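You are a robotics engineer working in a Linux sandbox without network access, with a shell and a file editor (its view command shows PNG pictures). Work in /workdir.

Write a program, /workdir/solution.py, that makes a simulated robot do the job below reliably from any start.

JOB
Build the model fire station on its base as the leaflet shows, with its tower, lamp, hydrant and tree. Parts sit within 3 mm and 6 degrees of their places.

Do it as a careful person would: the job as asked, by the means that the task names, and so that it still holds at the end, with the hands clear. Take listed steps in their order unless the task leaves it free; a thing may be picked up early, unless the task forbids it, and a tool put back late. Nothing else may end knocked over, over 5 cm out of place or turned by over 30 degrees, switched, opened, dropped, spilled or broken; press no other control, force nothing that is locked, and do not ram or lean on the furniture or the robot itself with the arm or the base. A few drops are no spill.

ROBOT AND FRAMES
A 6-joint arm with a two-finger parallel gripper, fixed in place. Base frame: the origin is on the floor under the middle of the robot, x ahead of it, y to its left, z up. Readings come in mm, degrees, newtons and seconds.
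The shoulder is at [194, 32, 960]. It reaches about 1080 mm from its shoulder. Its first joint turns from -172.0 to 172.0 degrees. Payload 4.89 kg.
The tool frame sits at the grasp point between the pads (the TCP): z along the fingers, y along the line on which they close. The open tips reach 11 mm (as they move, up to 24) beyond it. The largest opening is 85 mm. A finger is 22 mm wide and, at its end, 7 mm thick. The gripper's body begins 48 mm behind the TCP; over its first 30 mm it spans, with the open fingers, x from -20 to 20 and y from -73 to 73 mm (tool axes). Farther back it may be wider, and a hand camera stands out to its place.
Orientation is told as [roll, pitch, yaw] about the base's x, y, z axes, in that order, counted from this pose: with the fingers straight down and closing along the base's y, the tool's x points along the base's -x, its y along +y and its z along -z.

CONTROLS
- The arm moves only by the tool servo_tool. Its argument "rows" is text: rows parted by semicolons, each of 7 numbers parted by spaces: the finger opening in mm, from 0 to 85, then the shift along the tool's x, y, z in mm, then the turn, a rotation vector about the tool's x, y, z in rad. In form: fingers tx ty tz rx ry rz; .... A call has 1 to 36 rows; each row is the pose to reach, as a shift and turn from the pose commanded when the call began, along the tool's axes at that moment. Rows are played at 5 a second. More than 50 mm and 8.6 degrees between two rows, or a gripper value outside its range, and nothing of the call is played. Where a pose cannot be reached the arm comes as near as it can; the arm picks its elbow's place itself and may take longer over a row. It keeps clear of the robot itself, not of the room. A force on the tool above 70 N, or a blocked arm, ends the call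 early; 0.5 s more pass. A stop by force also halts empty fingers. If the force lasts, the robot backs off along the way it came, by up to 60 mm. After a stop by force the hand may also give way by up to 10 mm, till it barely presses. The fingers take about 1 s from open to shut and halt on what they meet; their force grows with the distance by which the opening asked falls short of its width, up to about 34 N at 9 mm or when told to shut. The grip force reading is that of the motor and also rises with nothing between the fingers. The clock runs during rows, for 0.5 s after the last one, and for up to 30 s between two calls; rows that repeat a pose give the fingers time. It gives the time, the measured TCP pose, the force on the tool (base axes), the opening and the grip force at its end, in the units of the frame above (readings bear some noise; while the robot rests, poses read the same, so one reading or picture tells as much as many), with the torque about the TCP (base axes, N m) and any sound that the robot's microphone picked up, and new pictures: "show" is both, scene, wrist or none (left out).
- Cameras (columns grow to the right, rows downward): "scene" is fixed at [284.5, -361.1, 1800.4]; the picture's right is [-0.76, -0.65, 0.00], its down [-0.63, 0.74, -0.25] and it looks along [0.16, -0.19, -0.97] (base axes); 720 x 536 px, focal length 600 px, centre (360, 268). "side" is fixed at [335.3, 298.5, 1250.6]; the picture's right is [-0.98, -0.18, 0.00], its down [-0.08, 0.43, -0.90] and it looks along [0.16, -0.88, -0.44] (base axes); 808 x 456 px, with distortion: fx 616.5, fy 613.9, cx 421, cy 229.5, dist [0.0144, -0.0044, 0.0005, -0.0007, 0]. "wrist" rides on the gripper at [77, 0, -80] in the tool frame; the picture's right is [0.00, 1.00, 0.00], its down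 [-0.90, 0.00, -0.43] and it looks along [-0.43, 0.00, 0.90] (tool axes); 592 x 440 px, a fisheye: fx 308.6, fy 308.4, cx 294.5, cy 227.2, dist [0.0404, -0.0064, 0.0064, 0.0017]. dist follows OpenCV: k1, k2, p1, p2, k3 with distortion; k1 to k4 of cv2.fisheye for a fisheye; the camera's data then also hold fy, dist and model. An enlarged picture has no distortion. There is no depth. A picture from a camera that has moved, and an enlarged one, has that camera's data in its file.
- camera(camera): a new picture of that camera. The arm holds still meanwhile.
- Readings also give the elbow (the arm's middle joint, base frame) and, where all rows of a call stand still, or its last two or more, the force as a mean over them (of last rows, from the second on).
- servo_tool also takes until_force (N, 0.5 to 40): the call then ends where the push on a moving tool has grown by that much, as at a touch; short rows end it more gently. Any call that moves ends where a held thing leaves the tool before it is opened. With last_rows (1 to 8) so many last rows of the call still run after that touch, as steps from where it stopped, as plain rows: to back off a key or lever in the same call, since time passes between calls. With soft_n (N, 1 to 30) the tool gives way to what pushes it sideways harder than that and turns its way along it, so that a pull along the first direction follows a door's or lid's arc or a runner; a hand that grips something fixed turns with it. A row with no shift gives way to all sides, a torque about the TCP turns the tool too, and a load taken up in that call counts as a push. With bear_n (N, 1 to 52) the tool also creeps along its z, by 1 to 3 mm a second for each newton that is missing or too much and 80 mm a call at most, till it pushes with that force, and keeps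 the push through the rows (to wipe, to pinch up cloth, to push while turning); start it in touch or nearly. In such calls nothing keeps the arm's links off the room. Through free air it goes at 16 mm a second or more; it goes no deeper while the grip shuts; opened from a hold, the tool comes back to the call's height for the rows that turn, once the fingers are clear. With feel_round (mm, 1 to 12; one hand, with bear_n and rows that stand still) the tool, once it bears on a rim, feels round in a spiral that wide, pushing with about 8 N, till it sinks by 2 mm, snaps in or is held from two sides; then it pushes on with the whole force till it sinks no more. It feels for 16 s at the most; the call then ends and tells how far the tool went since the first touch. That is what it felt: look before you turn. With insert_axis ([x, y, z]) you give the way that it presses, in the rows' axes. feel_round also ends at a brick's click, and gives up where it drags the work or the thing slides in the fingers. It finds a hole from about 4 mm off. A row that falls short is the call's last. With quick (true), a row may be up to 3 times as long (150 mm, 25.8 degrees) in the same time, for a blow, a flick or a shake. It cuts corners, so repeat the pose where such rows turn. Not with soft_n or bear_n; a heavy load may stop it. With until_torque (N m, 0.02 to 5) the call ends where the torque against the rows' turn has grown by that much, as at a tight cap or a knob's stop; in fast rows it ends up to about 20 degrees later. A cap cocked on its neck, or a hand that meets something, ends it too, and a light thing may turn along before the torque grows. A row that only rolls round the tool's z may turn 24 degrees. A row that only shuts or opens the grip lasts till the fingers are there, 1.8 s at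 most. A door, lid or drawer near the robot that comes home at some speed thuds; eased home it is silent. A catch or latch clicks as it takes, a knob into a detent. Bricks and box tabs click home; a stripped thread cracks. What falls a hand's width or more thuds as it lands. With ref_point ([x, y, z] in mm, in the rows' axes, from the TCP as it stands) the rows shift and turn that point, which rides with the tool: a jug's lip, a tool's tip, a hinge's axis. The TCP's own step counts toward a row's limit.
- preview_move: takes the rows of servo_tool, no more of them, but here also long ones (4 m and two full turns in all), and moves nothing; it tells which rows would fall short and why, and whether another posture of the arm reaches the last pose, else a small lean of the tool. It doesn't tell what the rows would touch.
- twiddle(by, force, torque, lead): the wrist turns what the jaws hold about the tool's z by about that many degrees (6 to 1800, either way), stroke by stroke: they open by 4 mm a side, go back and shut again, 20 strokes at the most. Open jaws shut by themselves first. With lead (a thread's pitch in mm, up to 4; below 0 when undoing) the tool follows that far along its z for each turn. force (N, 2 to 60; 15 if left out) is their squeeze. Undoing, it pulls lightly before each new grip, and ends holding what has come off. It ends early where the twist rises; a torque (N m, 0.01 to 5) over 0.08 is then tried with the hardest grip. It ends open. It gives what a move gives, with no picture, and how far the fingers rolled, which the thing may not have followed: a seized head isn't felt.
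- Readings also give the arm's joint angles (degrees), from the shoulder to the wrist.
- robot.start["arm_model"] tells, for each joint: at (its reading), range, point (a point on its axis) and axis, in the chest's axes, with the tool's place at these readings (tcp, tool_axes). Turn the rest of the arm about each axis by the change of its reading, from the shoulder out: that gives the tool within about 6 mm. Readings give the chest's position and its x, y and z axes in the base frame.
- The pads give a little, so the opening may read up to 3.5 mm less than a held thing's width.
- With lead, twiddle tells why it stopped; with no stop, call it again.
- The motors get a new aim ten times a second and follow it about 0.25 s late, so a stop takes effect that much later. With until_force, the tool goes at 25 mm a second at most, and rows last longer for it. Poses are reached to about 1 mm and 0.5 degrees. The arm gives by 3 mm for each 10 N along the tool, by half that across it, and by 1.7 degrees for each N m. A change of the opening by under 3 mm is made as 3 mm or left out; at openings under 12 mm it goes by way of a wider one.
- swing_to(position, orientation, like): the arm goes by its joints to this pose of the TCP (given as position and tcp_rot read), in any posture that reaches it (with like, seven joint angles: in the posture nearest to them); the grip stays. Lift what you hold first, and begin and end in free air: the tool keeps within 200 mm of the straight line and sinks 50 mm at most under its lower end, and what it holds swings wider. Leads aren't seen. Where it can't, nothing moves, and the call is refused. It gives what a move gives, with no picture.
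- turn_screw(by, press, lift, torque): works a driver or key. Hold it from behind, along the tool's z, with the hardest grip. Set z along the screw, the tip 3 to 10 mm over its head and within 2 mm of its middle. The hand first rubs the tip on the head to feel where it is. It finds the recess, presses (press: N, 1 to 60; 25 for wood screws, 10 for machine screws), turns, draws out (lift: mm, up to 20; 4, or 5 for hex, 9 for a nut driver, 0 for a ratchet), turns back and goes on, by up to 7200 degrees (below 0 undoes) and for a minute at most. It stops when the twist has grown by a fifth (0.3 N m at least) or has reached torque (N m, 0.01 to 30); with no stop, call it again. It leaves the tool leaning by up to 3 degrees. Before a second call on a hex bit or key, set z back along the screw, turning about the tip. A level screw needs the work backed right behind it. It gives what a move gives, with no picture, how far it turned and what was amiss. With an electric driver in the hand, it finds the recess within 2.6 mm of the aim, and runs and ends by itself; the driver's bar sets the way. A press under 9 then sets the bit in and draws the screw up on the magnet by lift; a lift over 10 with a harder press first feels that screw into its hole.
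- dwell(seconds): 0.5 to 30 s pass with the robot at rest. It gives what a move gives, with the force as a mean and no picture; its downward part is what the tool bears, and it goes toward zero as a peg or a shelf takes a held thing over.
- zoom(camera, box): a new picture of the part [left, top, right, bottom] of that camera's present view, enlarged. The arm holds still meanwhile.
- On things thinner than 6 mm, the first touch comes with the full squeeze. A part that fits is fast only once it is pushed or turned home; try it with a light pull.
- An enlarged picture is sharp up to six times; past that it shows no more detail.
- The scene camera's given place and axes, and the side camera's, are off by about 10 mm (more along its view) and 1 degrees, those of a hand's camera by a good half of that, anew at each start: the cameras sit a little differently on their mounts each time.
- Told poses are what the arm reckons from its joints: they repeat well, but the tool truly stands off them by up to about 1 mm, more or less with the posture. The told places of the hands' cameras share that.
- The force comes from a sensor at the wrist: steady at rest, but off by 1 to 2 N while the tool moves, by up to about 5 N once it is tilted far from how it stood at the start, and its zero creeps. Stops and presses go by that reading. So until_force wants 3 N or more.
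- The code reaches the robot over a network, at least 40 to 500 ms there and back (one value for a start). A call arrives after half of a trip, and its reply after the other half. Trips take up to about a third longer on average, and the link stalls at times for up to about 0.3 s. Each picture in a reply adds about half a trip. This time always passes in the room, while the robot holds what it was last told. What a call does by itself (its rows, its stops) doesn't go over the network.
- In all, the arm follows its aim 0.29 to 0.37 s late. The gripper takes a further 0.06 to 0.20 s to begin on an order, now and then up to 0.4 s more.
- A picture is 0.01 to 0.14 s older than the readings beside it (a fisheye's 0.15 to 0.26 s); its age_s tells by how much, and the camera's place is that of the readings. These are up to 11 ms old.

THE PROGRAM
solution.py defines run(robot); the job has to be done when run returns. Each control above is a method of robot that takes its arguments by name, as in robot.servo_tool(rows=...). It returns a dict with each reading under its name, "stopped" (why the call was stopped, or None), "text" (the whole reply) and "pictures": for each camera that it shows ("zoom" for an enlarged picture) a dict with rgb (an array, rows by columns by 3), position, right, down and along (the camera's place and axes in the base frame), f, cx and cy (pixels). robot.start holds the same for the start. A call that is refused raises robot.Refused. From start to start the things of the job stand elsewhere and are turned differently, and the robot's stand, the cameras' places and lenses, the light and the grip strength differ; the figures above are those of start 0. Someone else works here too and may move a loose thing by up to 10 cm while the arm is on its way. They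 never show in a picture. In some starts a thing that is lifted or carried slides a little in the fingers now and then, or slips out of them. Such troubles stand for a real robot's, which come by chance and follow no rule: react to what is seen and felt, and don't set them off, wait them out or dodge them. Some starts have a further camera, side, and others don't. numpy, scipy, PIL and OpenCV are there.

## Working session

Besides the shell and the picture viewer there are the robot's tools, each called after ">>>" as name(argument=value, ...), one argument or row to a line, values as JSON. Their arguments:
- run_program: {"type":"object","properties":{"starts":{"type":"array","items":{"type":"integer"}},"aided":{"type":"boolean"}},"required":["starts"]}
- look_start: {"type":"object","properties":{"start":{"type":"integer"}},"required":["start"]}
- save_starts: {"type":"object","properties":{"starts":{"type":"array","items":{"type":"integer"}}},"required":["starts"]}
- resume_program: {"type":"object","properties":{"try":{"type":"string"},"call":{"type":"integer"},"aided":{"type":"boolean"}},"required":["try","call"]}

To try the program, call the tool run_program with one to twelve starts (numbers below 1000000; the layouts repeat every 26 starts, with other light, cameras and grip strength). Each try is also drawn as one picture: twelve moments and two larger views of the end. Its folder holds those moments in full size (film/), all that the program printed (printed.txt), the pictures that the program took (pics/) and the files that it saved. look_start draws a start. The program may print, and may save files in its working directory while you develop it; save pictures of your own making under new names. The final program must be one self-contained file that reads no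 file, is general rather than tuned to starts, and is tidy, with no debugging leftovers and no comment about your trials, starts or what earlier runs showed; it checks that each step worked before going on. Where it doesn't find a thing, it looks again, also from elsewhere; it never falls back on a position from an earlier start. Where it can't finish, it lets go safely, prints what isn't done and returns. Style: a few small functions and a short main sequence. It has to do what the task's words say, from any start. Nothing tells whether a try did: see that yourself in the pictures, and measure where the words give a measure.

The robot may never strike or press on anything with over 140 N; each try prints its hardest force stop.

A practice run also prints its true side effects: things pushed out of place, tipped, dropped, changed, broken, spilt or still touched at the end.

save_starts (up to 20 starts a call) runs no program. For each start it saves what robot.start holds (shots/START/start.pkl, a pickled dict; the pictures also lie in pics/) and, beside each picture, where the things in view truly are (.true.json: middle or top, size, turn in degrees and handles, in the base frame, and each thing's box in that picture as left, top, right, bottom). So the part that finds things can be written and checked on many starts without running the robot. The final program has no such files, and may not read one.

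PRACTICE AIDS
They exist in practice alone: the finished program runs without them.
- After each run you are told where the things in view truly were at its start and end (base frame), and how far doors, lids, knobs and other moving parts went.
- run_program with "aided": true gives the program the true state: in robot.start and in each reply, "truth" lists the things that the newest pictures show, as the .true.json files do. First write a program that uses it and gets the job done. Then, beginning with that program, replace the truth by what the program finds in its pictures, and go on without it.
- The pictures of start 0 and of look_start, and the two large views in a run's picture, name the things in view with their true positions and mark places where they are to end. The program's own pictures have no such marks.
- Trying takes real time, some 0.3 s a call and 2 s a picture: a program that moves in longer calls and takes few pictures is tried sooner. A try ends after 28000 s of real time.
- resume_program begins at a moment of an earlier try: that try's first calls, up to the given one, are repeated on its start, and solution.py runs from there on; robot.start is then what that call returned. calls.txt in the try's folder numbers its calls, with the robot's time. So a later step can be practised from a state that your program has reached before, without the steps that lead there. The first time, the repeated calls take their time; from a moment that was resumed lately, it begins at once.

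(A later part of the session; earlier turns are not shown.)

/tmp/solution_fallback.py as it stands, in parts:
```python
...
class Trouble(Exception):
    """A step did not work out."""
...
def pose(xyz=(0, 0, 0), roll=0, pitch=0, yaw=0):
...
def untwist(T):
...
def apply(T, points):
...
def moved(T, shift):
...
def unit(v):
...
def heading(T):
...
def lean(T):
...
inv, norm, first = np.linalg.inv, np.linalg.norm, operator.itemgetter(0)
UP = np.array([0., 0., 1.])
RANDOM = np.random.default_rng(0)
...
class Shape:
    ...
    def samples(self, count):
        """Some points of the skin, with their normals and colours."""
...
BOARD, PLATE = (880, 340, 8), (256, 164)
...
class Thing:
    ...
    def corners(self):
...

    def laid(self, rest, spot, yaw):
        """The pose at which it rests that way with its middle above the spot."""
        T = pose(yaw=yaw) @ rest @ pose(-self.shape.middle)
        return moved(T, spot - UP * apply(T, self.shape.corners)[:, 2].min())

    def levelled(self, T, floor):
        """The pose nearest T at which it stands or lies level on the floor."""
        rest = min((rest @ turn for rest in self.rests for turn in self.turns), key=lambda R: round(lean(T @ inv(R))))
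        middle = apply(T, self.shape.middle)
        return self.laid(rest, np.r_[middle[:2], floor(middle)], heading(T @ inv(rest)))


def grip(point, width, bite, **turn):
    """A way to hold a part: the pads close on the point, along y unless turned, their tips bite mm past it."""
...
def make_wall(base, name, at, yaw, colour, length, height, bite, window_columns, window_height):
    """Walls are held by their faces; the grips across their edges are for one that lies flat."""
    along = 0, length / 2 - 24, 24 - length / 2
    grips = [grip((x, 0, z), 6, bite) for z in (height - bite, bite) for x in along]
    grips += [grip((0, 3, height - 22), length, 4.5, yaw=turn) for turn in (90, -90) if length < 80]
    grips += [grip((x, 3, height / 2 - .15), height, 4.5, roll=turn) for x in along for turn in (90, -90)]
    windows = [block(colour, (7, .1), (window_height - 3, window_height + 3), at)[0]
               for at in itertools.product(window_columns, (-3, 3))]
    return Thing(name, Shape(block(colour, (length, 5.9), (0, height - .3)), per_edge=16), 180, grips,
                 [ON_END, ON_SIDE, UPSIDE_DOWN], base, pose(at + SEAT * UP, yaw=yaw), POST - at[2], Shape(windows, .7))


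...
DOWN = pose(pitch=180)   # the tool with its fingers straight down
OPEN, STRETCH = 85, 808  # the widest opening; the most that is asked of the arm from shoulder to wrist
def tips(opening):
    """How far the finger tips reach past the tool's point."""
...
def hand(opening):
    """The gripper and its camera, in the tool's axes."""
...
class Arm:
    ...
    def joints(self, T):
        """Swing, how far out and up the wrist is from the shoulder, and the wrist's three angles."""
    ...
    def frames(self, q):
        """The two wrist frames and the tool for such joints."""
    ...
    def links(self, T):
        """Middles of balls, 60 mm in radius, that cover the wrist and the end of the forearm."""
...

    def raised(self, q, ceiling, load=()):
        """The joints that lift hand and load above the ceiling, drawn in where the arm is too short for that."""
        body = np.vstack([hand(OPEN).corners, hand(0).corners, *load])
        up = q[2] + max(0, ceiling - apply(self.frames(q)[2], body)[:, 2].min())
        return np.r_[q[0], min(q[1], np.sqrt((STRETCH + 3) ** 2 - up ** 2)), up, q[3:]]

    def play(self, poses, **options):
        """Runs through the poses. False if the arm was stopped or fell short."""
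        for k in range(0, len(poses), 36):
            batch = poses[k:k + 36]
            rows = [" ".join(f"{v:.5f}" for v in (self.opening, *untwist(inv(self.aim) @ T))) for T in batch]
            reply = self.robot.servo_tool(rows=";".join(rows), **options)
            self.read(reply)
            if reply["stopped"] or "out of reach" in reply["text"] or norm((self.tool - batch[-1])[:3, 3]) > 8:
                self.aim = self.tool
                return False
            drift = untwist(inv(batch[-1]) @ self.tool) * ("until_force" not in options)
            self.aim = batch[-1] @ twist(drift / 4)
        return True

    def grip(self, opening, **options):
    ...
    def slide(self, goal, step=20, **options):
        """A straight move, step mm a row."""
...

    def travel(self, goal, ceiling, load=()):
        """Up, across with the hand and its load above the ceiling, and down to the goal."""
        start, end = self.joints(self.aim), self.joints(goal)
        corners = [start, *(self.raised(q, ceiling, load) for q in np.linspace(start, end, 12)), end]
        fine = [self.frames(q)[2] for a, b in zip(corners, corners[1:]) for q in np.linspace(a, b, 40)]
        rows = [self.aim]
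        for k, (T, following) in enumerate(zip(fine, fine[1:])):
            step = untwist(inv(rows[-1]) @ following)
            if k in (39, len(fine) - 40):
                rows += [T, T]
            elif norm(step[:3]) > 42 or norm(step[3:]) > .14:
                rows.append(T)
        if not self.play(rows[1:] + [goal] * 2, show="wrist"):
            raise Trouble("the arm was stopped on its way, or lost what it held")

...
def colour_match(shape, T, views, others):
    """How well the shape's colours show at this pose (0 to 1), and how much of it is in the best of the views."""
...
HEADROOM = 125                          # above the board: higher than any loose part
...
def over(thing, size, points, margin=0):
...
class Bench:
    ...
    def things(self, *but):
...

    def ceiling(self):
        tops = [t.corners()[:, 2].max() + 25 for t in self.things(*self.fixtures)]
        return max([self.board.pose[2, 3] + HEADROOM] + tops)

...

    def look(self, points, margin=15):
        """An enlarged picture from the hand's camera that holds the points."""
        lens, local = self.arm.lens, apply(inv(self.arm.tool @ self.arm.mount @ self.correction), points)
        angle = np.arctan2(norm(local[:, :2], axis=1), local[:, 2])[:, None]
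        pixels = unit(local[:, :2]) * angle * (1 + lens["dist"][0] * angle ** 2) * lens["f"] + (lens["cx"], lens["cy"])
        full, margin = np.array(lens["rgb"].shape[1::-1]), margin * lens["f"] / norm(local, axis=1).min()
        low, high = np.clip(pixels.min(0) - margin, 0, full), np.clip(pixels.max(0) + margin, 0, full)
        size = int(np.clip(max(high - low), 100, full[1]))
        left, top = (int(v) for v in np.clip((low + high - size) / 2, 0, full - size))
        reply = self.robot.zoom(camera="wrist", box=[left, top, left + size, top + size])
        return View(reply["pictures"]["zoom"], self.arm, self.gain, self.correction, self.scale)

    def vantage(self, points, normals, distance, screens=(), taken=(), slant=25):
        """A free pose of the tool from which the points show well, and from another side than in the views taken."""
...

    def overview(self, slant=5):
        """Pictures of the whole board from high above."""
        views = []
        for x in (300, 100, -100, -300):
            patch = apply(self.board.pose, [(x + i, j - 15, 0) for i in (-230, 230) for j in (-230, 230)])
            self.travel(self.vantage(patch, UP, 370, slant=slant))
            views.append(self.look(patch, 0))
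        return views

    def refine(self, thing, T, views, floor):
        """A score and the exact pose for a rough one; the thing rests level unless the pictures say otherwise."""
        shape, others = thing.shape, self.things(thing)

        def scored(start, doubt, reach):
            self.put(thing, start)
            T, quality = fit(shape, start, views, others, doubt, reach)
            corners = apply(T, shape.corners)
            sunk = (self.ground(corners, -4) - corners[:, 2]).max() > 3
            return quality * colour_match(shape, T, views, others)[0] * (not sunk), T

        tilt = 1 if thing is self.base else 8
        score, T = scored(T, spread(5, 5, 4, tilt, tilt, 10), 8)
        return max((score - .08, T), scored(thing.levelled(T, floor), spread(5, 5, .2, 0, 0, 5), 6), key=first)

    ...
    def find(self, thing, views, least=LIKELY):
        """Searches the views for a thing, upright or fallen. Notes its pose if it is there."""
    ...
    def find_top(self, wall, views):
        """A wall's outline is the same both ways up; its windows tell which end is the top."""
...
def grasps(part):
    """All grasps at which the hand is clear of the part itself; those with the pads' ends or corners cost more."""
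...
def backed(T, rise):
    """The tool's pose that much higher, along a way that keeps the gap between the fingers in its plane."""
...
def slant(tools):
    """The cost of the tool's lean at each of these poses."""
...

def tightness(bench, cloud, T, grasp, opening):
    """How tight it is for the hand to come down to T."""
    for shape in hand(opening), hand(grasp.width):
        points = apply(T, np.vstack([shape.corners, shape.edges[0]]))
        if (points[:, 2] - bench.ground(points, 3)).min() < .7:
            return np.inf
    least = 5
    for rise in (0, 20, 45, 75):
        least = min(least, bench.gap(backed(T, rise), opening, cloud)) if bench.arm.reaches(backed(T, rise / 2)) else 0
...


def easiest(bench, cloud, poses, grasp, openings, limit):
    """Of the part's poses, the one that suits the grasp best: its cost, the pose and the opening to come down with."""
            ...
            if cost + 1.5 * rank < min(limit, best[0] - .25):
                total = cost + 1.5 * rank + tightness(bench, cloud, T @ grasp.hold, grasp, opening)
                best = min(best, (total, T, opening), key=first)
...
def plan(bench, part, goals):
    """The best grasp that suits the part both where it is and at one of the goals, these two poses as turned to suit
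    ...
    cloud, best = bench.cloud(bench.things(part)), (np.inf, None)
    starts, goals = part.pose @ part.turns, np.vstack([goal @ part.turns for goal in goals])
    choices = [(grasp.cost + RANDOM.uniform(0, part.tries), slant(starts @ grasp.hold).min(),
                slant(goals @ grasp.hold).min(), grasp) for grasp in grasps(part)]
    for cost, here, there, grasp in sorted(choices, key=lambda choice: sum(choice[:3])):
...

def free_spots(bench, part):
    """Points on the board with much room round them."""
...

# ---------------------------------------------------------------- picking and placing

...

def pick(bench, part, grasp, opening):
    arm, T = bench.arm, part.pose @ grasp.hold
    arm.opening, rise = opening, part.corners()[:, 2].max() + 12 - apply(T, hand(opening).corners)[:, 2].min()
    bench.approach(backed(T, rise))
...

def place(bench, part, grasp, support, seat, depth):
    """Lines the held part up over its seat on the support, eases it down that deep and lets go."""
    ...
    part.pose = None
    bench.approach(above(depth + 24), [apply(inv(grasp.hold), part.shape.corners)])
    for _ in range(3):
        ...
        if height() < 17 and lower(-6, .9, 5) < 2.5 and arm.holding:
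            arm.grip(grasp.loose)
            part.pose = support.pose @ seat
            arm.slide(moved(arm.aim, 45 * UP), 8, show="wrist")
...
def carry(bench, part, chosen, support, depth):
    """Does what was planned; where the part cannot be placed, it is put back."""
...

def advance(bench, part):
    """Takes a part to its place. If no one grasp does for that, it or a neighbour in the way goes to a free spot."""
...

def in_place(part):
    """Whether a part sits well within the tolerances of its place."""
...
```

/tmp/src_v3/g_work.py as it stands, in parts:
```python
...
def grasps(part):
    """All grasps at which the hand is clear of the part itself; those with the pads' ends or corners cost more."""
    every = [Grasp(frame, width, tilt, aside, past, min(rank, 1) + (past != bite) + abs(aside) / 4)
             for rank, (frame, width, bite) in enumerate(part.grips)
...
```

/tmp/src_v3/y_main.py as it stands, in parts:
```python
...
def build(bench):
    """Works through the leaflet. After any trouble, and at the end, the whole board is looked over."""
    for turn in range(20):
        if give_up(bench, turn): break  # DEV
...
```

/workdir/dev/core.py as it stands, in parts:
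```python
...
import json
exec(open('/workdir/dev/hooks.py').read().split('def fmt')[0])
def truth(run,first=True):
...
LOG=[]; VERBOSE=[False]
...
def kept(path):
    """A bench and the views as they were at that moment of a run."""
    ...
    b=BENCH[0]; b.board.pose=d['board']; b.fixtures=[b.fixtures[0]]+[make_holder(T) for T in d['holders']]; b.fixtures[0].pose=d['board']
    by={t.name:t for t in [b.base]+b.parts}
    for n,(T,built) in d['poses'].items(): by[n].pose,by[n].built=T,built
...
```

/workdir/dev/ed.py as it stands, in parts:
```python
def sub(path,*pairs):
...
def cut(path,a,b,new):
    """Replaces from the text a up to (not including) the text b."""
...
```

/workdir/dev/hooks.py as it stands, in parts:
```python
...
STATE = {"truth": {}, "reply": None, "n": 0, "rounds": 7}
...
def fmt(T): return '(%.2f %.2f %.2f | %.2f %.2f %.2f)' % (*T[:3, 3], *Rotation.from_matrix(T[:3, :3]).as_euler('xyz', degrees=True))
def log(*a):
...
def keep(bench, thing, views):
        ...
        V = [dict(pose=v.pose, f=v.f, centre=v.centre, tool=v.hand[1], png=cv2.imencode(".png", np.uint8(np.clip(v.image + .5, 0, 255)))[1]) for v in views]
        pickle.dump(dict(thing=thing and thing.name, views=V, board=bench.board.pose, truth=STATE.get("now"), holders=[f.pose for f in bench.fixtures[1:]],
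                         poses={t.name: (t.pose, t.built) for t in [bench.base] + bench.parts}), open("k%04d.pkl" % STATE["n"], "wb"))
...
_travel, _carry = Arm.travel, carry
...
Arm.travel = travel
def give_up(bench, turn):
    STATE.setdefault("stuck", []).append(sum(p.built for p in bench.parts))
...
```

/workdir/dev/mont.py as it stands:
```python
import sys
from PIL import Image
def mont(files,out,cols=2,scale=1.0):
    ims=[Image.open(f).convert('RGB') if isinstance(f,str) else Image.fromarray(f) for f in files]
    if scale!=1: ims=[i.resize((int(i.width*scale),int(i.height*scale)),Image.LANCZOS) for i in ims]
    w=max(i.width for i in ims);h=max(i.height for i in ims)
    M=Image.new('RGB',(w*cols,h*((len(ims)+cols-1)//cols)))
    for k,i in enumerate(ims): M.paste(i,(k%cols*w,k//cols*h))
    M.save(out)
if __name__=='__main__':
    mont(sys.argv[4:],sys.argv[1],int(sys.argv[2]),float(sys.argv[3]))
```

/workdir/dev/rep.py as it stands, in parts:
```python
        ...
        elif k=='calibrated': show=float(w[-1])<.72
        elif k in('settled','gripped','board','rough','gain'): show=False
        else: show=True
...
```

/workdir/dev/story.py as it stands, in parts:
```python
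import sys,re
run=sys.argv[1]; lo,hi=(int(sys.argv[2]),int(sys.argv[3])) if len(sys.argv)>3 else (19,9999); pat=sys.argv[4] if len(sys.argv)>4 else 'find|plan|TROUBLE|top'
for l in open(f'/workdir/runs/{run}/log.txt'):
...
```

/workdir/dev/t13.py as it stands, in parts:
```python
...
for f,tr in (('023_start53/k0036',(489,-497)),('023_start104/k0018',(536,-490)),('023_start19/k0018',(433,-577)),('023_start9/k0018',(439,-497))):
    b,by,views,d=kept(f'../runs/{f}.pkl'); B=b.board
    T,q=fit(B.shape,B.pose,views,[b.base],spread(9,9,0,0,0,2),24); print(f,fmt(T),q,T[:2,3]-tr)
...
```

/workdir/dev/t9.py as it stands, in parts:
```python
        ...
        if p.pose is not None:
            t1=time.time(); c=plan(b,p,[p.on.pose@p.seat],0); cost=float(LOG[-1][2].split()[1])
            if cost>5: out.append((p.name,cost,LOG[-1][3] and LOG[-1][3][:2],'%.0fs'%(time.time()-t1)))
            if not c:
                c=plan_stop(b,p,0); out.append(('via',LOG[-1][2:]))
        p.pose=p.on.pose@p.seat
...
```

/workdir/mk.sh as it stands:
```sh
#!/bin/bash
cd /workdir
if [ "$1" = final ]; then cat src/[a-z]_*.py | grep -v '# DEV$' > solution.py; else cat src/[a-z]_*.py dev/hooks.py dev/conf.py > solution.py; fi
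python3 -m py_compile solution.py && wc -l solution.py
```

```bash
cd /workdir; cp /tmp/solution_fallback.py solution.py; cd dev; python3 - <<'EOF'
from ed import *
cut('src/c_arm.py','    def raised(self','    def play(self','''    def raised(self, q, need):
        """The joints that lift the tool by need(tool), drawn in where the arm is too short for that."""
        up = q[2] + max(0, need(self.frames(q)[2]))
        return np.r_[q[0], min(q[1], np.sqrt((STRETCH + 3) ** 2 - up ** 2)), up, q[3:]]

    def above(self, T, need):
        return self.frames(self.raised(self.joints(T), need))[2]

''')
cut('src/c_arm.py','    def travel(self','        if not self.play(rows[1:]','''    def travel(self, goal, need, step):
        """Up as far as needed, across and down to the goal, step mm a row."""
        start, end, rows = self.joints(self.aim), self.joints(goal), [self.aim]
        way = np.array([start, *(self.raised(q, need) for q in np.linspace(start, end, 60)), end])
        way[:, 2] = np.minimum(np.maximum.accumulate(way[:, 2]), np.maximum.accumulate(way[::-1, 2])[::-1])
        for k, (a, b) in enumerate(zip(way, way[1:])):
            for _, _, T in map(self.frames, np.linspace(a, b, 2 + int(abs(b - a) @ (5, .3, .3, 2, 2, 1)))):
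                change = untwist(inv(rows[-1]) @ T)
                if norm(change[:3]) > step or norm(change[3:]) > .04 + step / 500:
                    rows.append(T)
            if k in (0, len(way) - 3):
                rows += [T, T]
''')
sub('src/b_kit.py','''grip((0, 3, height - 22), length, 4.5, yaw=turn) for turn in (90, -90) if length < 80]''',
 '''grip((0, 3, k * height), length, 4.5, yaw=turn) for k in (.25, .5, .75) for turn in (90, -90) if length < 80]''')
cut('src/f_bench.py','    def ceiling(self):','    def look(self','''    def headway(self, load=(), low=False):
        """A function for how far the tool must rise from a pose to be above all things, or if low, those under it."""
        def cells(points):
            return tuple(np.int32(points[:, :2].T // 10 + 200))

        def need(T):
            points = np.vstack([apply(T, body), self.arm.links(T) - 75 * UP])
            return (tops[cells(points)] - points[:, 2]).max()

        body, level = np.vstack([hand(OPEN).edges[0], hand(0).edges[0], *load]), self.board.pose[2, 3]
        ceiling = max([level + HEADROOM] + [t.corners()[:, 2].max() + 25 for t in self.things(*self.fixtures)])
        tops, known = np.full((400, 400), level + 20 if low else ceiling), self.cloud(self.things()).data
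        np.maximum.at(tops, cells(known), known[:, 2] + 20)
        tops = cv2.dilate(tops, np.ones((5, 5)))
        return need

    def travel(self, goal):
        self.arm.travel(goal, self.headway(), 40)

    def approach(self, goal, load=(), low=False):
        """Travels to above the goal, slowly with a load, then goes down feeling for anything in the way."""
        need = self.headway(load, low)
        self.arm.travel(self.arm.above(goal, need), need, 14 if load else 40)
        if need(goal) > 1 and not self.arm.slide(goal, until_force=8, show="wrist"):
            raise Trouble("something was in the way")

    def withdraw(self):
        """Sets down what is still held, and rises clear of everything."""
        arm = self.arm
        if arm.holding:
            arm.slide(moved(arm.aim, -250 * UP), 2, until_force=5)
            arm.grip(arm.width + 10)
        arm.slide(arm.above(arm.aim, self.headway()), 30)
        arm.opening = OPEN

''')
cut('src/f_bench.py','    def overview(self','    def refine(self','''    def look_down(self, middle, slant=5):
        """A wide picture from high above a point."""
        patch = middle + np.array([(i, j, 0) for i in (-230, 230) for j in (-230, 230)])
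        self.travel(self.vantage(patch, UP, 370, slant=slant))
        return self.look(patch, 0)

    def overview(self, slant=5):
        return [self.look_down(apply(self.board.pose, (x, -15, 0)), slant) for x in (300, 100, -100, -300)]

    def as_known(self, middle):
        """Whether every part's place is known, and a new picture shows the things round that point still there."""
        views = [self.look_down(np.r_[middle[:2], self.board.pose[2, 3]])]
        seen = [colour_match(t.shape, t.pose, views, self.things(t)) for t in self.things(*self.fixtures)]
        log("known", *("%s %.2f %.2f" % (t.name, *s) for t, s in zip(self.things(), seen) if s[0] < .4 < s[1]))  # DEV
        return len(seen) > len(self.parts) and all(match > .3 or shown < .5 for match, shown in seen)

''')
sub('src/g_work.py','''def tightness(bench, cloud, T, grasp, opening):
    """How tight it is for the hand to come down to T."""
    for shape in hand(opening), hand(grasp.width):''','''def tightness(bench, cloud, T, opening, width):
    """How tight it is for the hand to come down to T with that opening, and to close to that width."""
    for shape in hand(opening), hand(width):''','T @ grasp.hold, grasp, opening)','T @ grasp.hold, opening, grasp.width)',
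'''    starts, goals = part.pose @ part.turns, np.vstack([goal @ part.turns for goal in goals])
''','''    starts, goals = part.alike([part.pose]), part.alike(goals)
''','slant(goals @ grasp.hold).min(), grasp)','slant(goals @ grasp.hold).min(initial=np.inf), grasp)',
'def place(bench, part, grasp, support, seat, depth):','def place(bench, part, grasp, support, seat, depth, low=False):',
'[apply(inv(grasp.hold), part.shape.corners)])','[apply(inv(grasp.hold), part.shape.skin)], low)',
'''            arm.grip(grasp.loose)
''','''            bench.robot.dwell(seconds=1.5)   # the arm comes to rest
            arm.grip(grasp.loose)
''','''    pick(bench, part, grasp, opening)
    try:
        place(bench, part, grasp, support, inv(support.pose) @ goal, depth)''','''    low = bench.as_known((part.pose + goal)[:3, 3] / 2)
    pick(bench, part, grasp, opening)
    try:
        place(bench, part, grasp, support, inv(support.pose) @ goal, depth, low)''')
sub('src/b_kit.py','''    def laid(self''','''    def alike(self, poses):
        """The poses, and all others at which it looks the same."""
        return np.reshape([T @ self.turns for T in poses], (-1, 4, 4))

    def laid(self''','min((rest @ turn for rest in self.rests for turn in self.turns), key','min(self.alike(self.rests), key')
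cut('src/g_work.py','def free_spots(','# ---------------------------------------------------------------- picking','''def free_places(bench, part, rest):
    """Poses at which the part rests that way on the board, with room round it, nearby and in easy reach."""
    cloud, spots = bench.cloud(bench.things(part)), []
    points = apply(bench.board.pose, list(itertools.product(range(-380, 381, 20), range(-110, 111, 20), [0])))
    merit = (cloud.query(points + 30 * UP)[0].clip(0, 100) - norm(points - part.pose[:3, 3], axis=1) / 20
             - (abs(norm((points - bench.arm.shoulder)[:, :2], axis=1) - 580) - 100).clip(0) / 4)
    for point in points[np.argsort(-merit)]:
        if len(spots) < 6 and all(norm(point - spot) > 75 for spot in spots):
            spots.append(point)
    places = [part.laid(rest, spot, yaw) for spot in spots for yaw in range(0, 360 if lean(rest) else part.period, 45)]
    return [T for T in places if cloud.query(apply(T, part.shape.samples(400)[0]))[0].min() > 12]


def plan_stop(bench, part):
    """A plan to set the part down where other grasps take it on to its place, directly or by further stops."""
    def suits(grasp, poses):
        return easiest(bench, cloud, part.alike(poses), grasp, [grasp.loose], 8)[0] < 8

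    cloud, goals, onward = bench.cloud(bench.things(part)), [part.on.pose @ part.seat], []
    for rest in part.rests:
        onward += [grasp for grasp in grasps(part) if grasp not in onward and suits(grasp, goals)]
        goals = [T for T in free_places(bench, part, rest) if any(suits(grasp, [T]) for grasp in onward)]
        for rise in (0, 6) if part.shape.radius < 15 else (0,):   # the finger tips may reach below a tiny part
            chosen = plan(bench, part, [moved(T, rise * UP) for T in goals])
            if chosen:
                return chosen


def plan_clearing(bench, part):
    """A loose neighbour that keeps the hand from the part, and a plan to set it aside; or None."""
    cloud = bench.cloud([part])
    loose = [(cloud.query(other.corners())[0].min(), other) for other in bench.things(part) if not other.built]
    for distance, other in sorted(loose, key=first)[:3]:
        T, other.pose = other.pose, None
        helps = distance < 100 and (plan(bench, part, [part.on.pose @ part.seat]) or plan_stop(bench, part))
        other.pose = T
        for rest in other.rests if helps else ():
            chosen = plan(bench, other, [T for T in free_places(bench, other, rest) if cloud.query(T[:3, 3])[0] > 120])
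            if chosen:
                return other, chosen


def plan_push(bench, part):
    """Where the shut fingers come down beside the part, and the shift that pushes it to more room; or None."""
    cloud, skin, choices = bench.cloud(bench.things(part)), apply(part.pose, part.shape.skin), []
    middle = apply(part.pose, part.shape.middle)
    near = cloud.data[cloud.query_ball_point(middle, part.shape.radius + 120)]
    for yaw, length in itertools.product(heading(part.pose) + np.arange(0, 360, 15), (50, 85, 120)):
        shift = apply(pose(yaw=yaw), (length, 0, 0))
        met = sum((part.shape.distance(apply(inv(part.pose), near - k * shift / 12)) < -1).sum() for k in range(1, 13))
        room = min(45, cloud.query(skin[::5] + shift)[0].min()) - 50 * ~over(bench.board, BOARD, middle + shift, -30)
        choices.append((met - room + length / 8 + RANDOM.uniform(0, 3 * part.tries), yaw, shift))
    for _, yaw, shift in sorted(choices, key=first)[:40]:
        for rise, tilt, turn in itertools.product((2, 7, 14, 23), (0, 25, -25), range(0, 360, 45)):
            T = pose(middle, 0, tilt, yaw + turn) @ DOWN @ pose((0, 0, -tips(0)))
            T = moved(T, (skin[:, 2].min() + rise - apply(T, hand(0).corners)[:, 2].min()) * UP)
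            back = next(back for back in range(0, 400, 3)
                        if hand(0).distance(apply(inv(T), skin[::5] + back * unit(shift))).min() > 4)
            T = moved(T, -back * unit(shift))
            if back and all(tightness(bench, cloud, moved(T, k * shift / 8), 0, 0) < 5 for k in range(9)):
                return T, shift


''')
cut('src/g_work.py','def advance(','def in_place(','''def push(bench, part):
    chosen, part.tries = plan_push(bench, part), part.tries + 1
    log("push", part.name, chosen and (fmt(chosen[0]), chosen[1].round()))  # DEV
    if not chosen:
        raise Trouble(f"there is no way to get at the {part.name}")
    (start, shift), bench.arm.opening = chosen, 0
    bench.approach(backed(start, 75))
    if bench.arm.slide(start, 3, until_force=6):
        bench.arm.slide(moved(start, shift), 4, until_force=6)
        part.pose = moved(part.pose, .9 * (bench.arm.tool - start)[:3, 3])
        bench.arm.slide(moved(bench.arm.aim, -5 * unit(shift)), 3)


def advance(bench, part):
    """Takes a part to its place, or else a step nearer to that: to a stop, rid of a neighbour, or pushed free."""
    if chosen := plan(bench, part, [part.on.pose @ part.seat]):
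        carry(bench, part, chosen, part.on, part.depth)
    elif chosen := plan_stop(bench, part):
        carry(bench, part, chosen, bench.board, 4)
    elif clearing := plan_clearing(bench, part):
        carry(bench, *clearing, bench.board, 4)
    else:
        push(bench, part)


''')
sub('dev/hooks.py','''def travel(self, goal, ceiling, load=()):
    STATE["drop"] = len(load) and STATE.pop("doomed", 0)
    _travel(self, goal, ceiling, load)''','''def travel(self, goal, need, step):
    STATE["drop"] = step < 20 and STATE.pop("doomed", 0)
    _travel(self, goal, need, step)''')
sub('dev/t9.py','p.seat],0)','p.seat])','plan_stop(b,p,0)','plan_stop(b,p)')
sub('dev/rep.py',"elif k in('settled'","elif k=='known': show=len(w)>3\n        elif k in('settled'")
sub('dev/story.py',"'find|plan|TROUBLE|top'","'find|plan|TROUBLE|push'")
EOF
python3 --version
cat > t15.py <<'EOF'
# what advance would do at kept moments
from core import *
for f in sys.argv[1:]:
    b,by,views,d=kept('../runs/'+f); p=by[d['thing']]; t0=time.time()
    ok=b.find(p,views); 
    if p.windows: b.find_top(p,views)
    print(f,p.name,ok,fmt(p.pose)); t0=time.time()
    for name,fn in (('direct',lambda:plan(b,p,[p.on.pose@p.seat])),('stop',lambda:plan_stop(b,p)),('clear',lambda:plan_clearing(b,p)),('push',lambda:plan_push(b,p))):
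        c=fn()
        if c: print('   ',name,'%.0fs'%(time.time()-t0),LOG[-1][1:] if name!='push' else (fmt(c[0]),c[1].round())); break
    else: print('    nothing %.0fs'%(time.time()-t0))
    t0=time.time(); c=plan_push(b,p); print('    push would be',c and (fmt(c[0]),c[1].round()),'%.0fs'%(time.time()-t0))
EOF
ls ../runs/024_start7/k* ../runs/024_start4/k* ../runs/024_start8/k* | xargs -n1 basename | tr '\n' ' '; python3 story.py 024_start4 | tail -12
```

```text
Python 3.13.15
k0018.pkl k0045.pkl k0051.pkl k0105.pkl k0111.pkl k0135.pkl k0163.pkl k0187.pkl k0213.pkl k0247.pkl k0253.pkl k0281.pkl k0306.pkl k0331.pkl k0356.pkl k0387.pkl k0393.pkl k0418.pkl k0443.pkl k0472.pkl k0488.pkl k0494.pkl k0519.pkl k0543.pkl k0570.pkl k0599.pkl k0018.pkl k0045.pkl k0049.pkl k0127.pkl k0133.pkl k0149.pkl k0155.pkl k0233.pkl k0239.pkl k0262.pkl k0268.pkl k0294.pkl k0318.pkl k0343.pkl k0366.pkl k0399.pkl k0405.pkl k0428.pkl k0456.pkl k0480.pkl k0505.pkl k0537.pkl k0543.pkl k0567.pkl k0590.pkl k0614.pkl k0638.pkl k0018.pkl k0045.pkl k0051.pkl k0074.pkl k0080.pkl k0104.pkl k0130.pkl k0158.pkl k0171.pkl k0177.pkl 488 find left wall 4 0.77 ((348 -100 751 | 90 0 92), d [-0.1 0.7 -0.3] tilt 90)
494 find left wall 3 0.84 ((349 -100 751 | 90 0 92), d [-0.4 0.1 0.4] tilt 90)
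494 plan left wall cost 3.5 ((0 9 42 | -90 0 180), 85, (392 -137 751 | 90 0 -90))
519 find left wall 3 0.77 ((392 -136 751 | 90 0 -90), d [-0.4 0.3 0.4] tilt 90)
519 plan left wall cost 2.6 ((0 10 42 | -90 0 180), 85, (392 -137 751 | 90 0 -90))
543 find left wall 3 0.81 ((392 -136 750 | 90 0 -90), d [-0. 0.5 0.5] tilt 90)
543 plan left wall cost 6.7 ((-7.5 10 42 | 90 0 0), 85, (350 -178 751 | 90 0 180))
570 find left wall 3 0.77 ((350 -178 751 | 90 0 -180), d [-0.5 0.2 0.3] tilt 90)
570 plan left wall cost 1.9 ((0 9 42 | -90 0 180), 85, (392 -137 751 | 90 0 -90))
599 find left wall 3 0.72 ((392 -136 751 | 90 0 -90), d [-0.4 0.4 0.4] tilt 90)
599 plan left wall cost 2.2 ((-7.5 10 42 | -90 0 180), 85, (392 -137 751 | 90 0 -90))
623 TROUBLE the left wall does not stay in its place []
```

```bash
cd /workdir/dev; (python3 t15.py 024_start4/k0051.pkl 024_start4/k0111.pkl 024_start4/k0494.pkl 024_start8/k0080.pkl > /tmp/a.txt 2>&1 &  python3 t15.py 024_start7/k0049.pkl 024_start7/k0155.pkl 024_start7/k0239.pkl 024_start7/k0405.pkl  > /tmp/b.txt 2>&1; wait); cat /tmp/a.txt /tmp/b.txt | cut -c1-260
```

```text
024_start4/k0051.pkl long wall True (570.63 -252.58 752.88 | -17.28 0.03 90.04)
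    direct 1s ('long wall', 'cost 6.0', ('(3.09 0.00 89.56 | 180.00 12.00 180.00)', 30, '(559.62 -461.73 768.29 | 0.00 -0.00 -89.97)'))
    push would be ('(558.10 -117.56 777.70 | 180.00 0.00 -179.96)', array([  0., -50.,   0.])) 2s
024_start4/k0111.pkl left wall True (540.12 -268.44 758.70 | -90.09 15.36 89.50)
    clear 73s ('right wall', 'cost 0.2', ('(-0.00 0.00 75.95 | 180.00 0.00 180.00)', 30, '(549.80 -116.61 748.42 | 0.00 0.00 0.00)'))
    push would be ('(564.76 -286.53 778.18 | 180.00 0.00 119.50)', array([-48.,  13.,   0.])) 1s
024_start4/k0494.pkl left wall True (432.26 -96.62 750.63 | -90.00 0.00 92.00)
    stop 46s ('left wall', 'cost 1.2', ('(0.00 16.24 63.00 | 90.00 -90.00 0.00)', 85, '(511.65 -116.57 751.37 | 90.00 0.00 -90.00)'))
    push would be ('(451.82 -112.26 773.41 | 180.00 0.00 -13.00)', array([-49.,  11.,   0.])) 0s
024_start8/k0080.pkl long wall True (878.51 -386.90 791.93 | -83.73 48.28 156.94)
    stop 4s ('long wall', 'cost 11.0', ('(-0.12 13.48 41.85 | -90.00 -0.00 135.00)', 85, '(571.85 -137.05 811.71 | -0.00 -90.00 0.00)'))
    push would be None 17s
024_start7/k0049.pkl long wall True (612.54 -334.33 767.11 | -0.00 -0.00 91.42)
    direct 1s ('long wall', 'cost 1.6', ('(39.00 0.00 75.95 | 180.00 0.00 180.00)', 30, '(603.50 -395.69 767.78 | 0.00 0.00 -88.53)'))
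    push would be ('(614.77 -424.30 797.84 | -180.00 0.00 -88.58)', array([-1., 50.,  0.])) 1s
024_start7/k0155.pkl right wall True (598.00 -374.31 768.28 | 50.45 0.20 -87.71)
    direct 4s ('right wall', 'cost 8.9', ('(-7.50 0.00 87.95 | 180.00 0.00 180.00)', 30, '(566.55 -466.57 767.62 | 0.00 -0.00 1.54)'))
    push would be None 19s
024_start7/k0239.pkl right door True (563.79 -225.26 755.82 | -90.10 -13.53 178.19)
    push 55s ('(517.99 -249.67 784.16 | 180.00 0.00 178.19)', array([50., -2.,  0.]))
    push would be ('(517.99 -249.67 784.16 | 180.00 0.00 178.19)', array([50., -2.,  0.])) 1s
024_start7/k0405.pkl right door True (564.29 -225.58 756.75 | -90.05 -13.33 178.31)
    push 58s ('(518.55 -250.09 785.19 | 180.00 0.00 178.31)', array([50., -1.,  0.]))
    push would be ('(518.55 -250.09 785.19 | 180.00 0.00 178.31)', array([50., -1.,  0.])) 0s
```

```bash
cd /workdir/dev; python3 - <<'EOF'
from ed import *
sub('src/g_work.py','''min(rank, 1) + (past != bite) + abs(aside) / 4)''','''min(rank, 1) + (past != bite) + abs(aside) / 4 + 2 * (width > 80))''')
cut('dev/hooks.py','def give_up(',None,'''_put_in = put_in
def put_in(bench, part):
    try: _put_in(bench, part)
    except Trouble:
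        part.fails = getattr(part, "fails", 0) + 1
        if part.fails > 4 or part.tries > 8:
            log("GIVEN UP", part.name); print("GIVEN UP", part.name)
            bench.parts = [p for p in bench.parts if p is not part and p.on is not part and p.on.on is not part]
            bench.fixtures += [part] * (part.pose is not None); part.built = True
        raise
def give_up(bench, turn):
    return False
''')
sub('dev/hooks.py','holders=[f.pose for f in bench.fixtures[1:]]','holders=[f.pose for f in bench.fixtures if f.name == "holder"], shoulder=bench.arm.shoulder')
sub('dev/core.py',"    by={t.name","    b.arm.shoulder=d.get('shoulder',b.arm.shoulder)\n    by={t.name")
sub('src/y_main.py','range(20)','range(30)')
EOF
cd ..; echo 'DROP, SEED = {"*": .6}, 0' > dev/conf.py; ./mk.sh
```

```text
1376 solution.py
```

>>> run_program(
  starts=[141,10,12,13],
  aided=true,
)

```text
start 141: the program ran to its end; ended at 2358 s after 757 calls; force stops 0; side effects: none; picture: runs/032_start141/film.png
truly, at the start (base frame, mm): diorama base middle [545.0, -545.0, 803.0], turned -89.0 degrees; long brick wall middle [613.0, -299.0, 790.0], turned -89.0 degrees; short brick wall middle [539.0, -345.0, 790.0], turned -89.0 degrees; short brick wall middle [537.0, -245.0, 790.0], turned -89.0 degrees; red bay door middle [462.0, -346.0, 774.0], turned -89.0 degrees; red bay door middle [460.0, -246.0, 774.0], turned -89.0 degrees; name wall middle [391.0, -482.0, 764.0], turned -89.0 degrees; station roof middle [587.0, -784.0, 761.0], turned -96.0 degrees; hose tower middle [344.0, -645.0, 803.0], turned -24.0 degrees; belfry middle [376.0, -893.0, 767.0], turned -65.0 degrees; green spire middle [422.0, -790.0, 765.0], turned -55.0 degrees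; street lamp middle [498.0, -871.0, 782.0], turned -36.0 degrees; hydrant middle [495.0, -776.0, 757.0], turned 144.0 degrees; model tree middle [351.0, -422.0, 783.0], turned 22.0 degrees; black work board middle [487.0, -546.0, 749.0], turned -89.0 degrees; leaflet middle [793.0, -454.0, 873.0], turned -94.0 degrees
truly, at the end (base frame, mm): diorama base middle [545.0, -545.0, 803.0], turned -89.0 degrees; long brick wall middle [607.0, -509.0, 810.0], turned -89.0 degrees; short brick wall middle [566.0, -439.0, 810.0], turned 1.0 degrees; short brick wall middle [569.0, -580.0, 810.0], turned 1.0 degrees; red bay door middle [529.0, -475.0, 794.0], turned -89.0 degrees; red bay door middle [530.0, -545.0, 794.0], turned -90.0 degrees; name wall middle [530.0, -510.0, 836.0], turned -89.0 degrees; station roof middle [568.0, -510.0, 865.0], turned -89.0 degrees; hose tower middle [588.0, -636.0, 823.0], turned -89.0 degrees; belfry middle [588.0, -636.0, 891.0], turned 1.0 degrees; green spire middle [588.0, -636.0, 920.0], turned -89.0 degrees; street lamp middle [483.0, -433.0, 802.0], turned -22.0 degrees; hydrant middle [483.0, -590.0, 777.0], turned -30.0 degrees; model tree middle [540.0, -619.0, 785.0], turned -135.0 degrees; black work board middle [487.0, -546.0, 749.0], turned -89.0 degrees; leaflet middle [793.0, -454.0, 873.0], turned -94.0 degrees
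Looking again: the arm was stopped on its way, or lost what it held
Looking again: the arm was stopped on its way, or lost what it held
Looking again: the arm was stopped on its way, or lost what it held
Looking again: the belfry is not where it was
Looking again: the arm was stopped on its way, or lost what it held
Looking again: the arm was stopped on its way, or lost what it held
Looking again: the tree is not where it was
Looking again: the tree is not where it was
Looking again: there is no way to get at the tree
GIVEN UP tree
Looking again: there is no way to get at the tree
Looking again: the arm was stopped on its way, or lost what it held
Looking again: the hydrant does not go down onto its place
Looking again: the arm was stopped on its way, or lost what it held
Not done: nothing

start 10: the program ran to its end; ended at 2700 s after 878 calls; force stops 0; side effects: none; picture: runs/032_start10/film.png
truly, at the start (base frame, mm): diorama base middle [494.0, -512.0, 803.0], turned -90.0 degrees; long brick wall middle [566.0, -267.0, 790.0], turned -90.0 degrees; short brick wall middle [491.0, -312.0, 790.0], turned -90.0 degrees; short brick wall middle [492.0, -212.0, 790.0], turned -90.0 degrees; red bay door middle [414.0, -312.0, 774.0], turned -90.0 degrees; red bay door middle [415.0, -212.0, 774.0], turned -90.0 degrees; name wall middle [341.0, -447.0, 764.0], turned -90.0 degrees; station roof middle [487.0, -847.0, 761.0], turned 125.0 degrees; hose tower middle [300.0, -836.0, 803.0], turned 94.0 degrees; belfry middle [280.0, -747.0, 767.0], turned -1.0 degrees; green spire middle [292.0, -564.0, 765.0], turned 107.0 degrees; street lamp middle [293.0, -633.0, 782.0], turned -137.0 degrees; hydrant middle [291.0, -304.0,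 757.0], turned -129.0 degrees; model tree middle [378.0, -453.0, 783.0], turned 74.0 degrees
truly, at the end (base frame, mm): diorama base middle [494.0, -512.0, 803.0], turned -90.0 degrees; long brick wall middle [646.0, -462.0, 777.0], turned -91.0 degrees; short brick wall middle [518.0, -407.0, 810.0], turned 0.0 degrees; short brick wall middle [518.0, -547.0, 810.0], turned 0.0 degrees; red bay door middle [480.0, -442.0, 794.0], turned 90.0 degrees; red bay door middle [479.0, -512.0, 794.0], turned -90.0 degrees; name wall middle [480.0, -477.0, 836.0], turned -90.0 degrees; station roof middle [518.0, -477.0, 865.0], turned 90.0 degrees; hose tower middle [537.0, -604.0, 823.0], turned 90.0 degrees; belfry middle [536.0, -605.0, 891.0], turned -90.0 degrees; green spire middle [536.0, -605.0, 920.0], turned 180.0 degrees; street lamp middle [434.0, -400.0, 802.0], turned -42.0 degrees; hydrant middle [432.0, -556.0, 777.0], turned 177.0 degrees; model tree middle [451.0, -608.0, 803.0], turned -62.0 degrees; black work board middle [436.0, -512.0, 749.0], turned -90.0 degrees; leaflet middle [727.0, -537.0, 873.0], turned -91.0 degrees
Looking again: the arm was stopped on its way, or lost what it held
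Looking again: the arm was stopped on its way, or lost what it held
Looking again: the long wall is not where it was
Looking again: the long wall is not where it was
GIVEN UP long wall
Looking again: there is no way to get at the long wall
Looking again: the arm was stopped on its way, or lost what it held
Looking again: the arm was stopped on its way, or lost what it held
Looking again: the left door does not go down onto its place
Looking again: the arm was stopped on its way, or lost what it held
Looking again: the arm was stopped on its way, or lost what it held
Looking again: the base is not where it was
Looking again: the base is not where it was
Looking again: the roof is not where it was
Looking again: the arm was stopped on its way, or lost what it held
Not done: nothing

start 12: the program ran to its end; ended at 2724 s after 986 calls; force stops 0; side effects: none; picture: runs/032_start12/film.png
truly, at the start (base frame, mm): diorama base middle [550.0, -447.0, 803.0], turned -90.0 degrees; long brick wall middle [621.0, -202.0, 790.0], turned -90.0 degrees; short brick wall middle [546.0, -247.0, 790.0], turned -90.0 degrees; short brick wall middle [546.0, -147.0, 790.0], turned -90.0 degrees; red bay door middle [469.0, -247.0, 774.0], turned -90.0 degrees; red bay door middle [469.0, -147.0, 774.0], turned -90.0 degrees; name wall middle [396.0, -382.0, 764.0], turned -90.0 degrees; station roof middle [592.0, -697.0, 761.0], turned -87.0 degrees; hose tower middle [358.0, -570.0, 803.0], turned 92.0 degrees; belfry middle [396.0, -785.0, 767.0], turned -157.0 degrees; green spire middle [368.0, -649.0, 765.0], turned -118.0 degrees; street lamp middle [374.0, -184.0, 782.0], turned -55.0 degrees; hydrant middle [323.0, -728.0, 757.0],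 turned 168.0 degrees; model tree middle [348.0, -468.0, 783.0], turned -21.0 degrees; black work board middle [492.0, -447.0, 749.0], turned -90.0 degrees
truly, at the end (base frame, mm): diorama base middle [550.0, -447.0, 803.0], turned -90.0 degrees; long brick wall middle [612.0, -412.0, 810.0], turned -90.0 degrees; short brick wall middle [573.0, -342.0, 810.0], turned -179.0 degrees; short brick wall middle [573.0, -483.0, 810.0], turned 0.0 degrees; red bay door middle [534.0, -378.0, 794.0], turned -89.0 degrees; red bay door middle [535.0, -447.0, 794.0], turned -90.0 degrees; name wall middle [535.0, -413.0, 836.0], turned -90.0 degrees; station roof middle [593.0, -699.0, 761.0], turned -87.0 degrees; hose tower middle [592.0, -539.0, 823.0], turned 90.0 degrees; belfry middle [592.0, -539.0, 891.0], turned -180.0 degrees; green spire middle [593.0, -540.0, 920.0], turned -90.0 degrees; street lamp middle [489.0, -335.0, 802.0], turned -29.0 degrees; hydrant middle [488.0, -491.0, 777.0], turned -43.0 degrees; model tree middle [506.0, -543.0, 803.0], turned -81.0 degrees; black work board middle [492.0, -447.0, 749.0], turned -90.0 degrees; leaflet middle [791.0, -417.0, 873.0], turned -90.0 degrees
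Looking again: the arm was stopped on its way, or lost what it held
Looking again: the arm was stopped on its way, or lost what it held
Looking again: the arm was stopped on its way, or lost what it held
Looking again: the base is not where it was
Looking again: the base is not where it was
Looking again: the base is not where it was
Looking again: the base is not where it was
GIVEN UP roof
Looking again: the base is not where it was
Looking again: the arm was stopped on its way, or lost what it held
Looking again: the arm was stopped on its way, or lost what it held
Looking again: the arm was stopped on its way, or lost what it held
Looking again: the arm was stopped on its way, or lost what it held
Looking again: the arm was stopped on its way, or lost what it held
Not done: nothing

start 13: the program ran to its end; ended at 4504 s after 1414 calls; force stops 2, the hardest at 80 N; side effects: none; picture: runs/032_start13/film.png
truly, at the start (base frame, mm): diorama base middle [700.0, -446.0, 803.0], turned -90.0 degrees; long brick wall middle [773.0, -201.0, 790.0], turned -90.0 degrees; short brick wall middle [698.0, -246.0, 790.0], turned -90.0 degrees; short brick wall middle [698.0, -146.0, 790.0], turned -90.0 degrees; red bay door middle [621.0, -246.0, 774.0], turned -90.0 degrees; red bay door middle [621.0, -146.0, 774.0], turned -90.0 degrees; name wall middle [548.0, -381.0, 764.0], turned -90.0 degrees; station roof middle [719.0, -692.0, 761.0], turned 94.0 degrees; hose tower middle [533.0, -541.0, 803.0], turned -133.0 degrees; belfry middle [483.0, -727.0, 767.0], turned 29.0 degrees; green spire middle [595.0, -784.0, 765.0], turned 33.0 degrees; street lamp middle [663.0, -190.0, 782.0], turned -142.0 degrees; hydrant middle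 [572.0, -431.0, 757.0], turned -139.0 degrees; model tree middle [619.0, -661.0, 783.0], turned -175.0 degrees
truly, at the end (base frame, mm): diorama base middle [702.0, -441.0, 803.0], turned -90.0 degrees; long brick wall middle [726.0, -377.0, 803.0], turned -90.0 degrees; short brick wall middle [441.0, -65.0, 745.0], turned 49.0 degrees; short brick wall middle [726.0, -476.0, 810.0], turned 0.0 degrees; red bay door middle [621.0, -248.0, 774.0], turned -89.0 degrees; red bay door middle [621.0, -147.0, 774.0], turned -90.0 degrees; name wall middle [688.0, -406.0, 836.0], turned -90.0 degrees; station roof middle [726.0, -405.0, 865.0], turned 90.0 degrees; hose tower middle [745.0, -533.0, 823.0], turned 0.0 degrees; belfry middle [745.0, -533.0, 891.0], turned 180.0 degrees; green spire middle [746.0, -533.0, 920.0], turned 90.0 degrees; street lamp middle [642.0, -328.0, 802.0], turned 177.0 degrees; hydrant middle [640.0, -484.0, 777.0], turned -35.0 degrees; model tree middle [659.0, -537.0, 803.0], turned -137.0 degrees; black work board middle [643.0, -445.0, 749.0], turned -90.0 degrees; leaflet middle [964.0, -477.0, 873.0], turned -87.0 degrees
Looking again: the arm was stopped on its way, or lost what it held
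Looking again: the arm was stopped on its way, or lost what it held
Looking again: the arm was stopped on its way, or lost what it held
Looking again: the long wall is not where it was
GIVEN UP long wall
Looking again: the long wall is not where it was
Looking again: the left wall is not where it was
Looking again: the fingers met something on the way down to the left wall
Looking again: the left wall is not where it was
Looking again: the left wall is not where it was
GIVEN UP left wall
Looking again: the left wall is not where it was
Looking again: the arm was stopped on its way, or lost what it held
Looking again: the right wall does not go down onto its place
Looking again: the arm was stopped on its way, or lost what it held
Looking again: the left door does not go down onto its place
Looking again: the left door does not go down onto its place
Looking again: the left door does not go down onto its place
GIVEN UP left door
Looking again: the left door does not go down onto its place
Looking again: the right door does not go down onto its place
Looking again: the right door does not go down onto its place
Looking again: the right door does not go down onto its place
Looking again: the right door does not go down onto its place
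GIVEN UP right door
Looking again: the right door does not go down onto its place
Looking again: the arm was stopped on its way, or lost what it held
Looking again: the arm was stopped on its way, or lost what it held
Looking again: the spire is not where it was
Looking again: the arm was stopped on its way, or lost what it held
Not done: nothing
```

```bash
cd /workdir/dev; grep -n -B6 'TROUBLE the base' ../runs/032_start12/log.txt | head -16 | cut -c1-200; grep -h -A4 'plan roof' ../runs/023_*/log.txt | grep -c . ; for r in ../runs/02[0-4]_* ../runs/032_start{141,10,13}; do grep -h -A6 'plan roof' $r/log.txt | grep 'measure base' | sed 's/.*) //' | cut -c1-5 | tr '\n' ' '; done; n=$(grep -m1 'TROUBLE the base' ../runs/032_start12/log.txt | sed 's/\[\([0-9]*\).*/\1/'); m=$(grep -m1 'TROUBLE the base' ../runs/032_start10/log.txt | sed 's/\[\([0-9]*\).*/\1/'); python3 mont.py /tmp/m.png 2 1 ../runs/032_start12/s0${n}_base.jpg ../runs/032_start10/s0${m}_base.jpg
```

```text
251-[466 1230] measure roof (-0.21 0.37 0.50 | -0.15 -0.05 0.03) 0.89 TRUE-est [0.8 0.4 1.4] tilt 0
252-[469 1239] hold 27.7 (-0.01 -0.02 -0.04 | -0.02 -0.03 0.05) 0.89 (-0.01 -0.02 -0.07 | -0.03 -0.04 0.05) 0.85 (-0.01 -0.02 -0.08 | -0.03 -0.05 0.05) 0.81 TRUE-est [ 0.4 -0.1  1.1] tilt 0
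253-[470 1239] measure base (0.00 0.00 0.00 | -0.00 0.00 -0.00) 0.00 TRUE-est [1.  0.6 0.7] tilt 0
254-[473 1250] hold 27.7 (0.01 0.02 -0.06 | 0.02 -0.01 -0.01) 0.85 (0.02 0.02 -0.11 | 0.00 -0.03 -0.01) 0.81 (0.02 0.02 -0.11 | 0.01 -0.04 -0.01) 0.77 TRUE-est [-0.1  0.4  0.8] tilt 0
255-[478 1258]   settled (-0.17 -0.16 14.51 | -0.14 -0.08 0.07) [-0.6  0.5 -1.2]
256-[479 1263]   lower -6 (0.25 0.56 0.76 | -0.18 -0.12 0.08) [-1.2  0.4  0.1] 27.7 ['stopped in row 21: the force on the tool']
257:[482 1269] TROUBLE the base is not where it was ['']
--
278-[509 1344] measure roof (-0.20 0.01 0.04 | -0.18 -0.01 0.01) 0.90 TRUE-est [0.3 0.5 0.9] tilt 0
279-[512 1353] hold 27.7 (-0.01 -0.03 -0.06 | -0.08 -0.00 0.01) 0.90 (-0.02 -0.03 -0.09 | -0.09 -0.01 0.01) 0.87 (-0.01 -0.03 -0.09 | -0.09 -0.01 0.01) 0.82 TRUE-est [0.9 0.2 1.1] tilt 0
280-[513 1353] measure base (0.00 0.00 0.00 | -0.00 0.00 0.00) 0.00 TRUE-est [1.  0.5 0.7] tilt 0
281-[516 1365] hold 27.7 (0.03 0.02 0.02 | 0.05 -0.02 -0.02) 0.85 (0.03 0.02 0.03 | 0.05 -0.02 -0.02) 0.81 (0.03 0.02 0.02 | 0.05 -0.03 -0.02) 0.77 TRUE-est [0.3 0.3 1. ] tilt 0
282-[521 1372]   settled (0.37 -0.01 15.31 | 0.01 0.04 0.06) [-0.4  0.7 -1.5]
283-[522 1377]   lower -6 (0.48 0.18 0.14 | -0.05 -0.05 0.06) [-1.   0.  -0.5] 27.7 ['stopped in row 21: the force on the tool']
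284:[525 1383] TROUBLE the base is not where it was ['']
--
23
0.80  0.87  0.92  0.66  0.73  0.89  0.89  0.82  0.85  0.89  0.88  0.00  0.00  0.95  0.87  Traceback (most recent call last):
  File "/workdir/dev/mont.py", line 11, in <module>
    mont(sys.argv[4:],sys.argv[1],int(sys.argv[2]),float(sys.argv[3]))
    ~~~~^^^^^^^^^^^^^^^^^^^^^^^^^^^^^^^^^^^^^^^^^^^^^^^^^^^^^^^^^^^^^^
  File "/workdir/dev/mont.py", line 4, in mont
    ims=[Image.open(f).convert('RGB') if isinstance(f,str) else Image.fromarray(f) for f in files]
         ~~~~~~~~~~^^^
    fp = builtins.open(filename, "rb")
FileNotFoundError: [Errno 2] No such file or directory: '../runs/032_start12/s0482_base.jpg'
```

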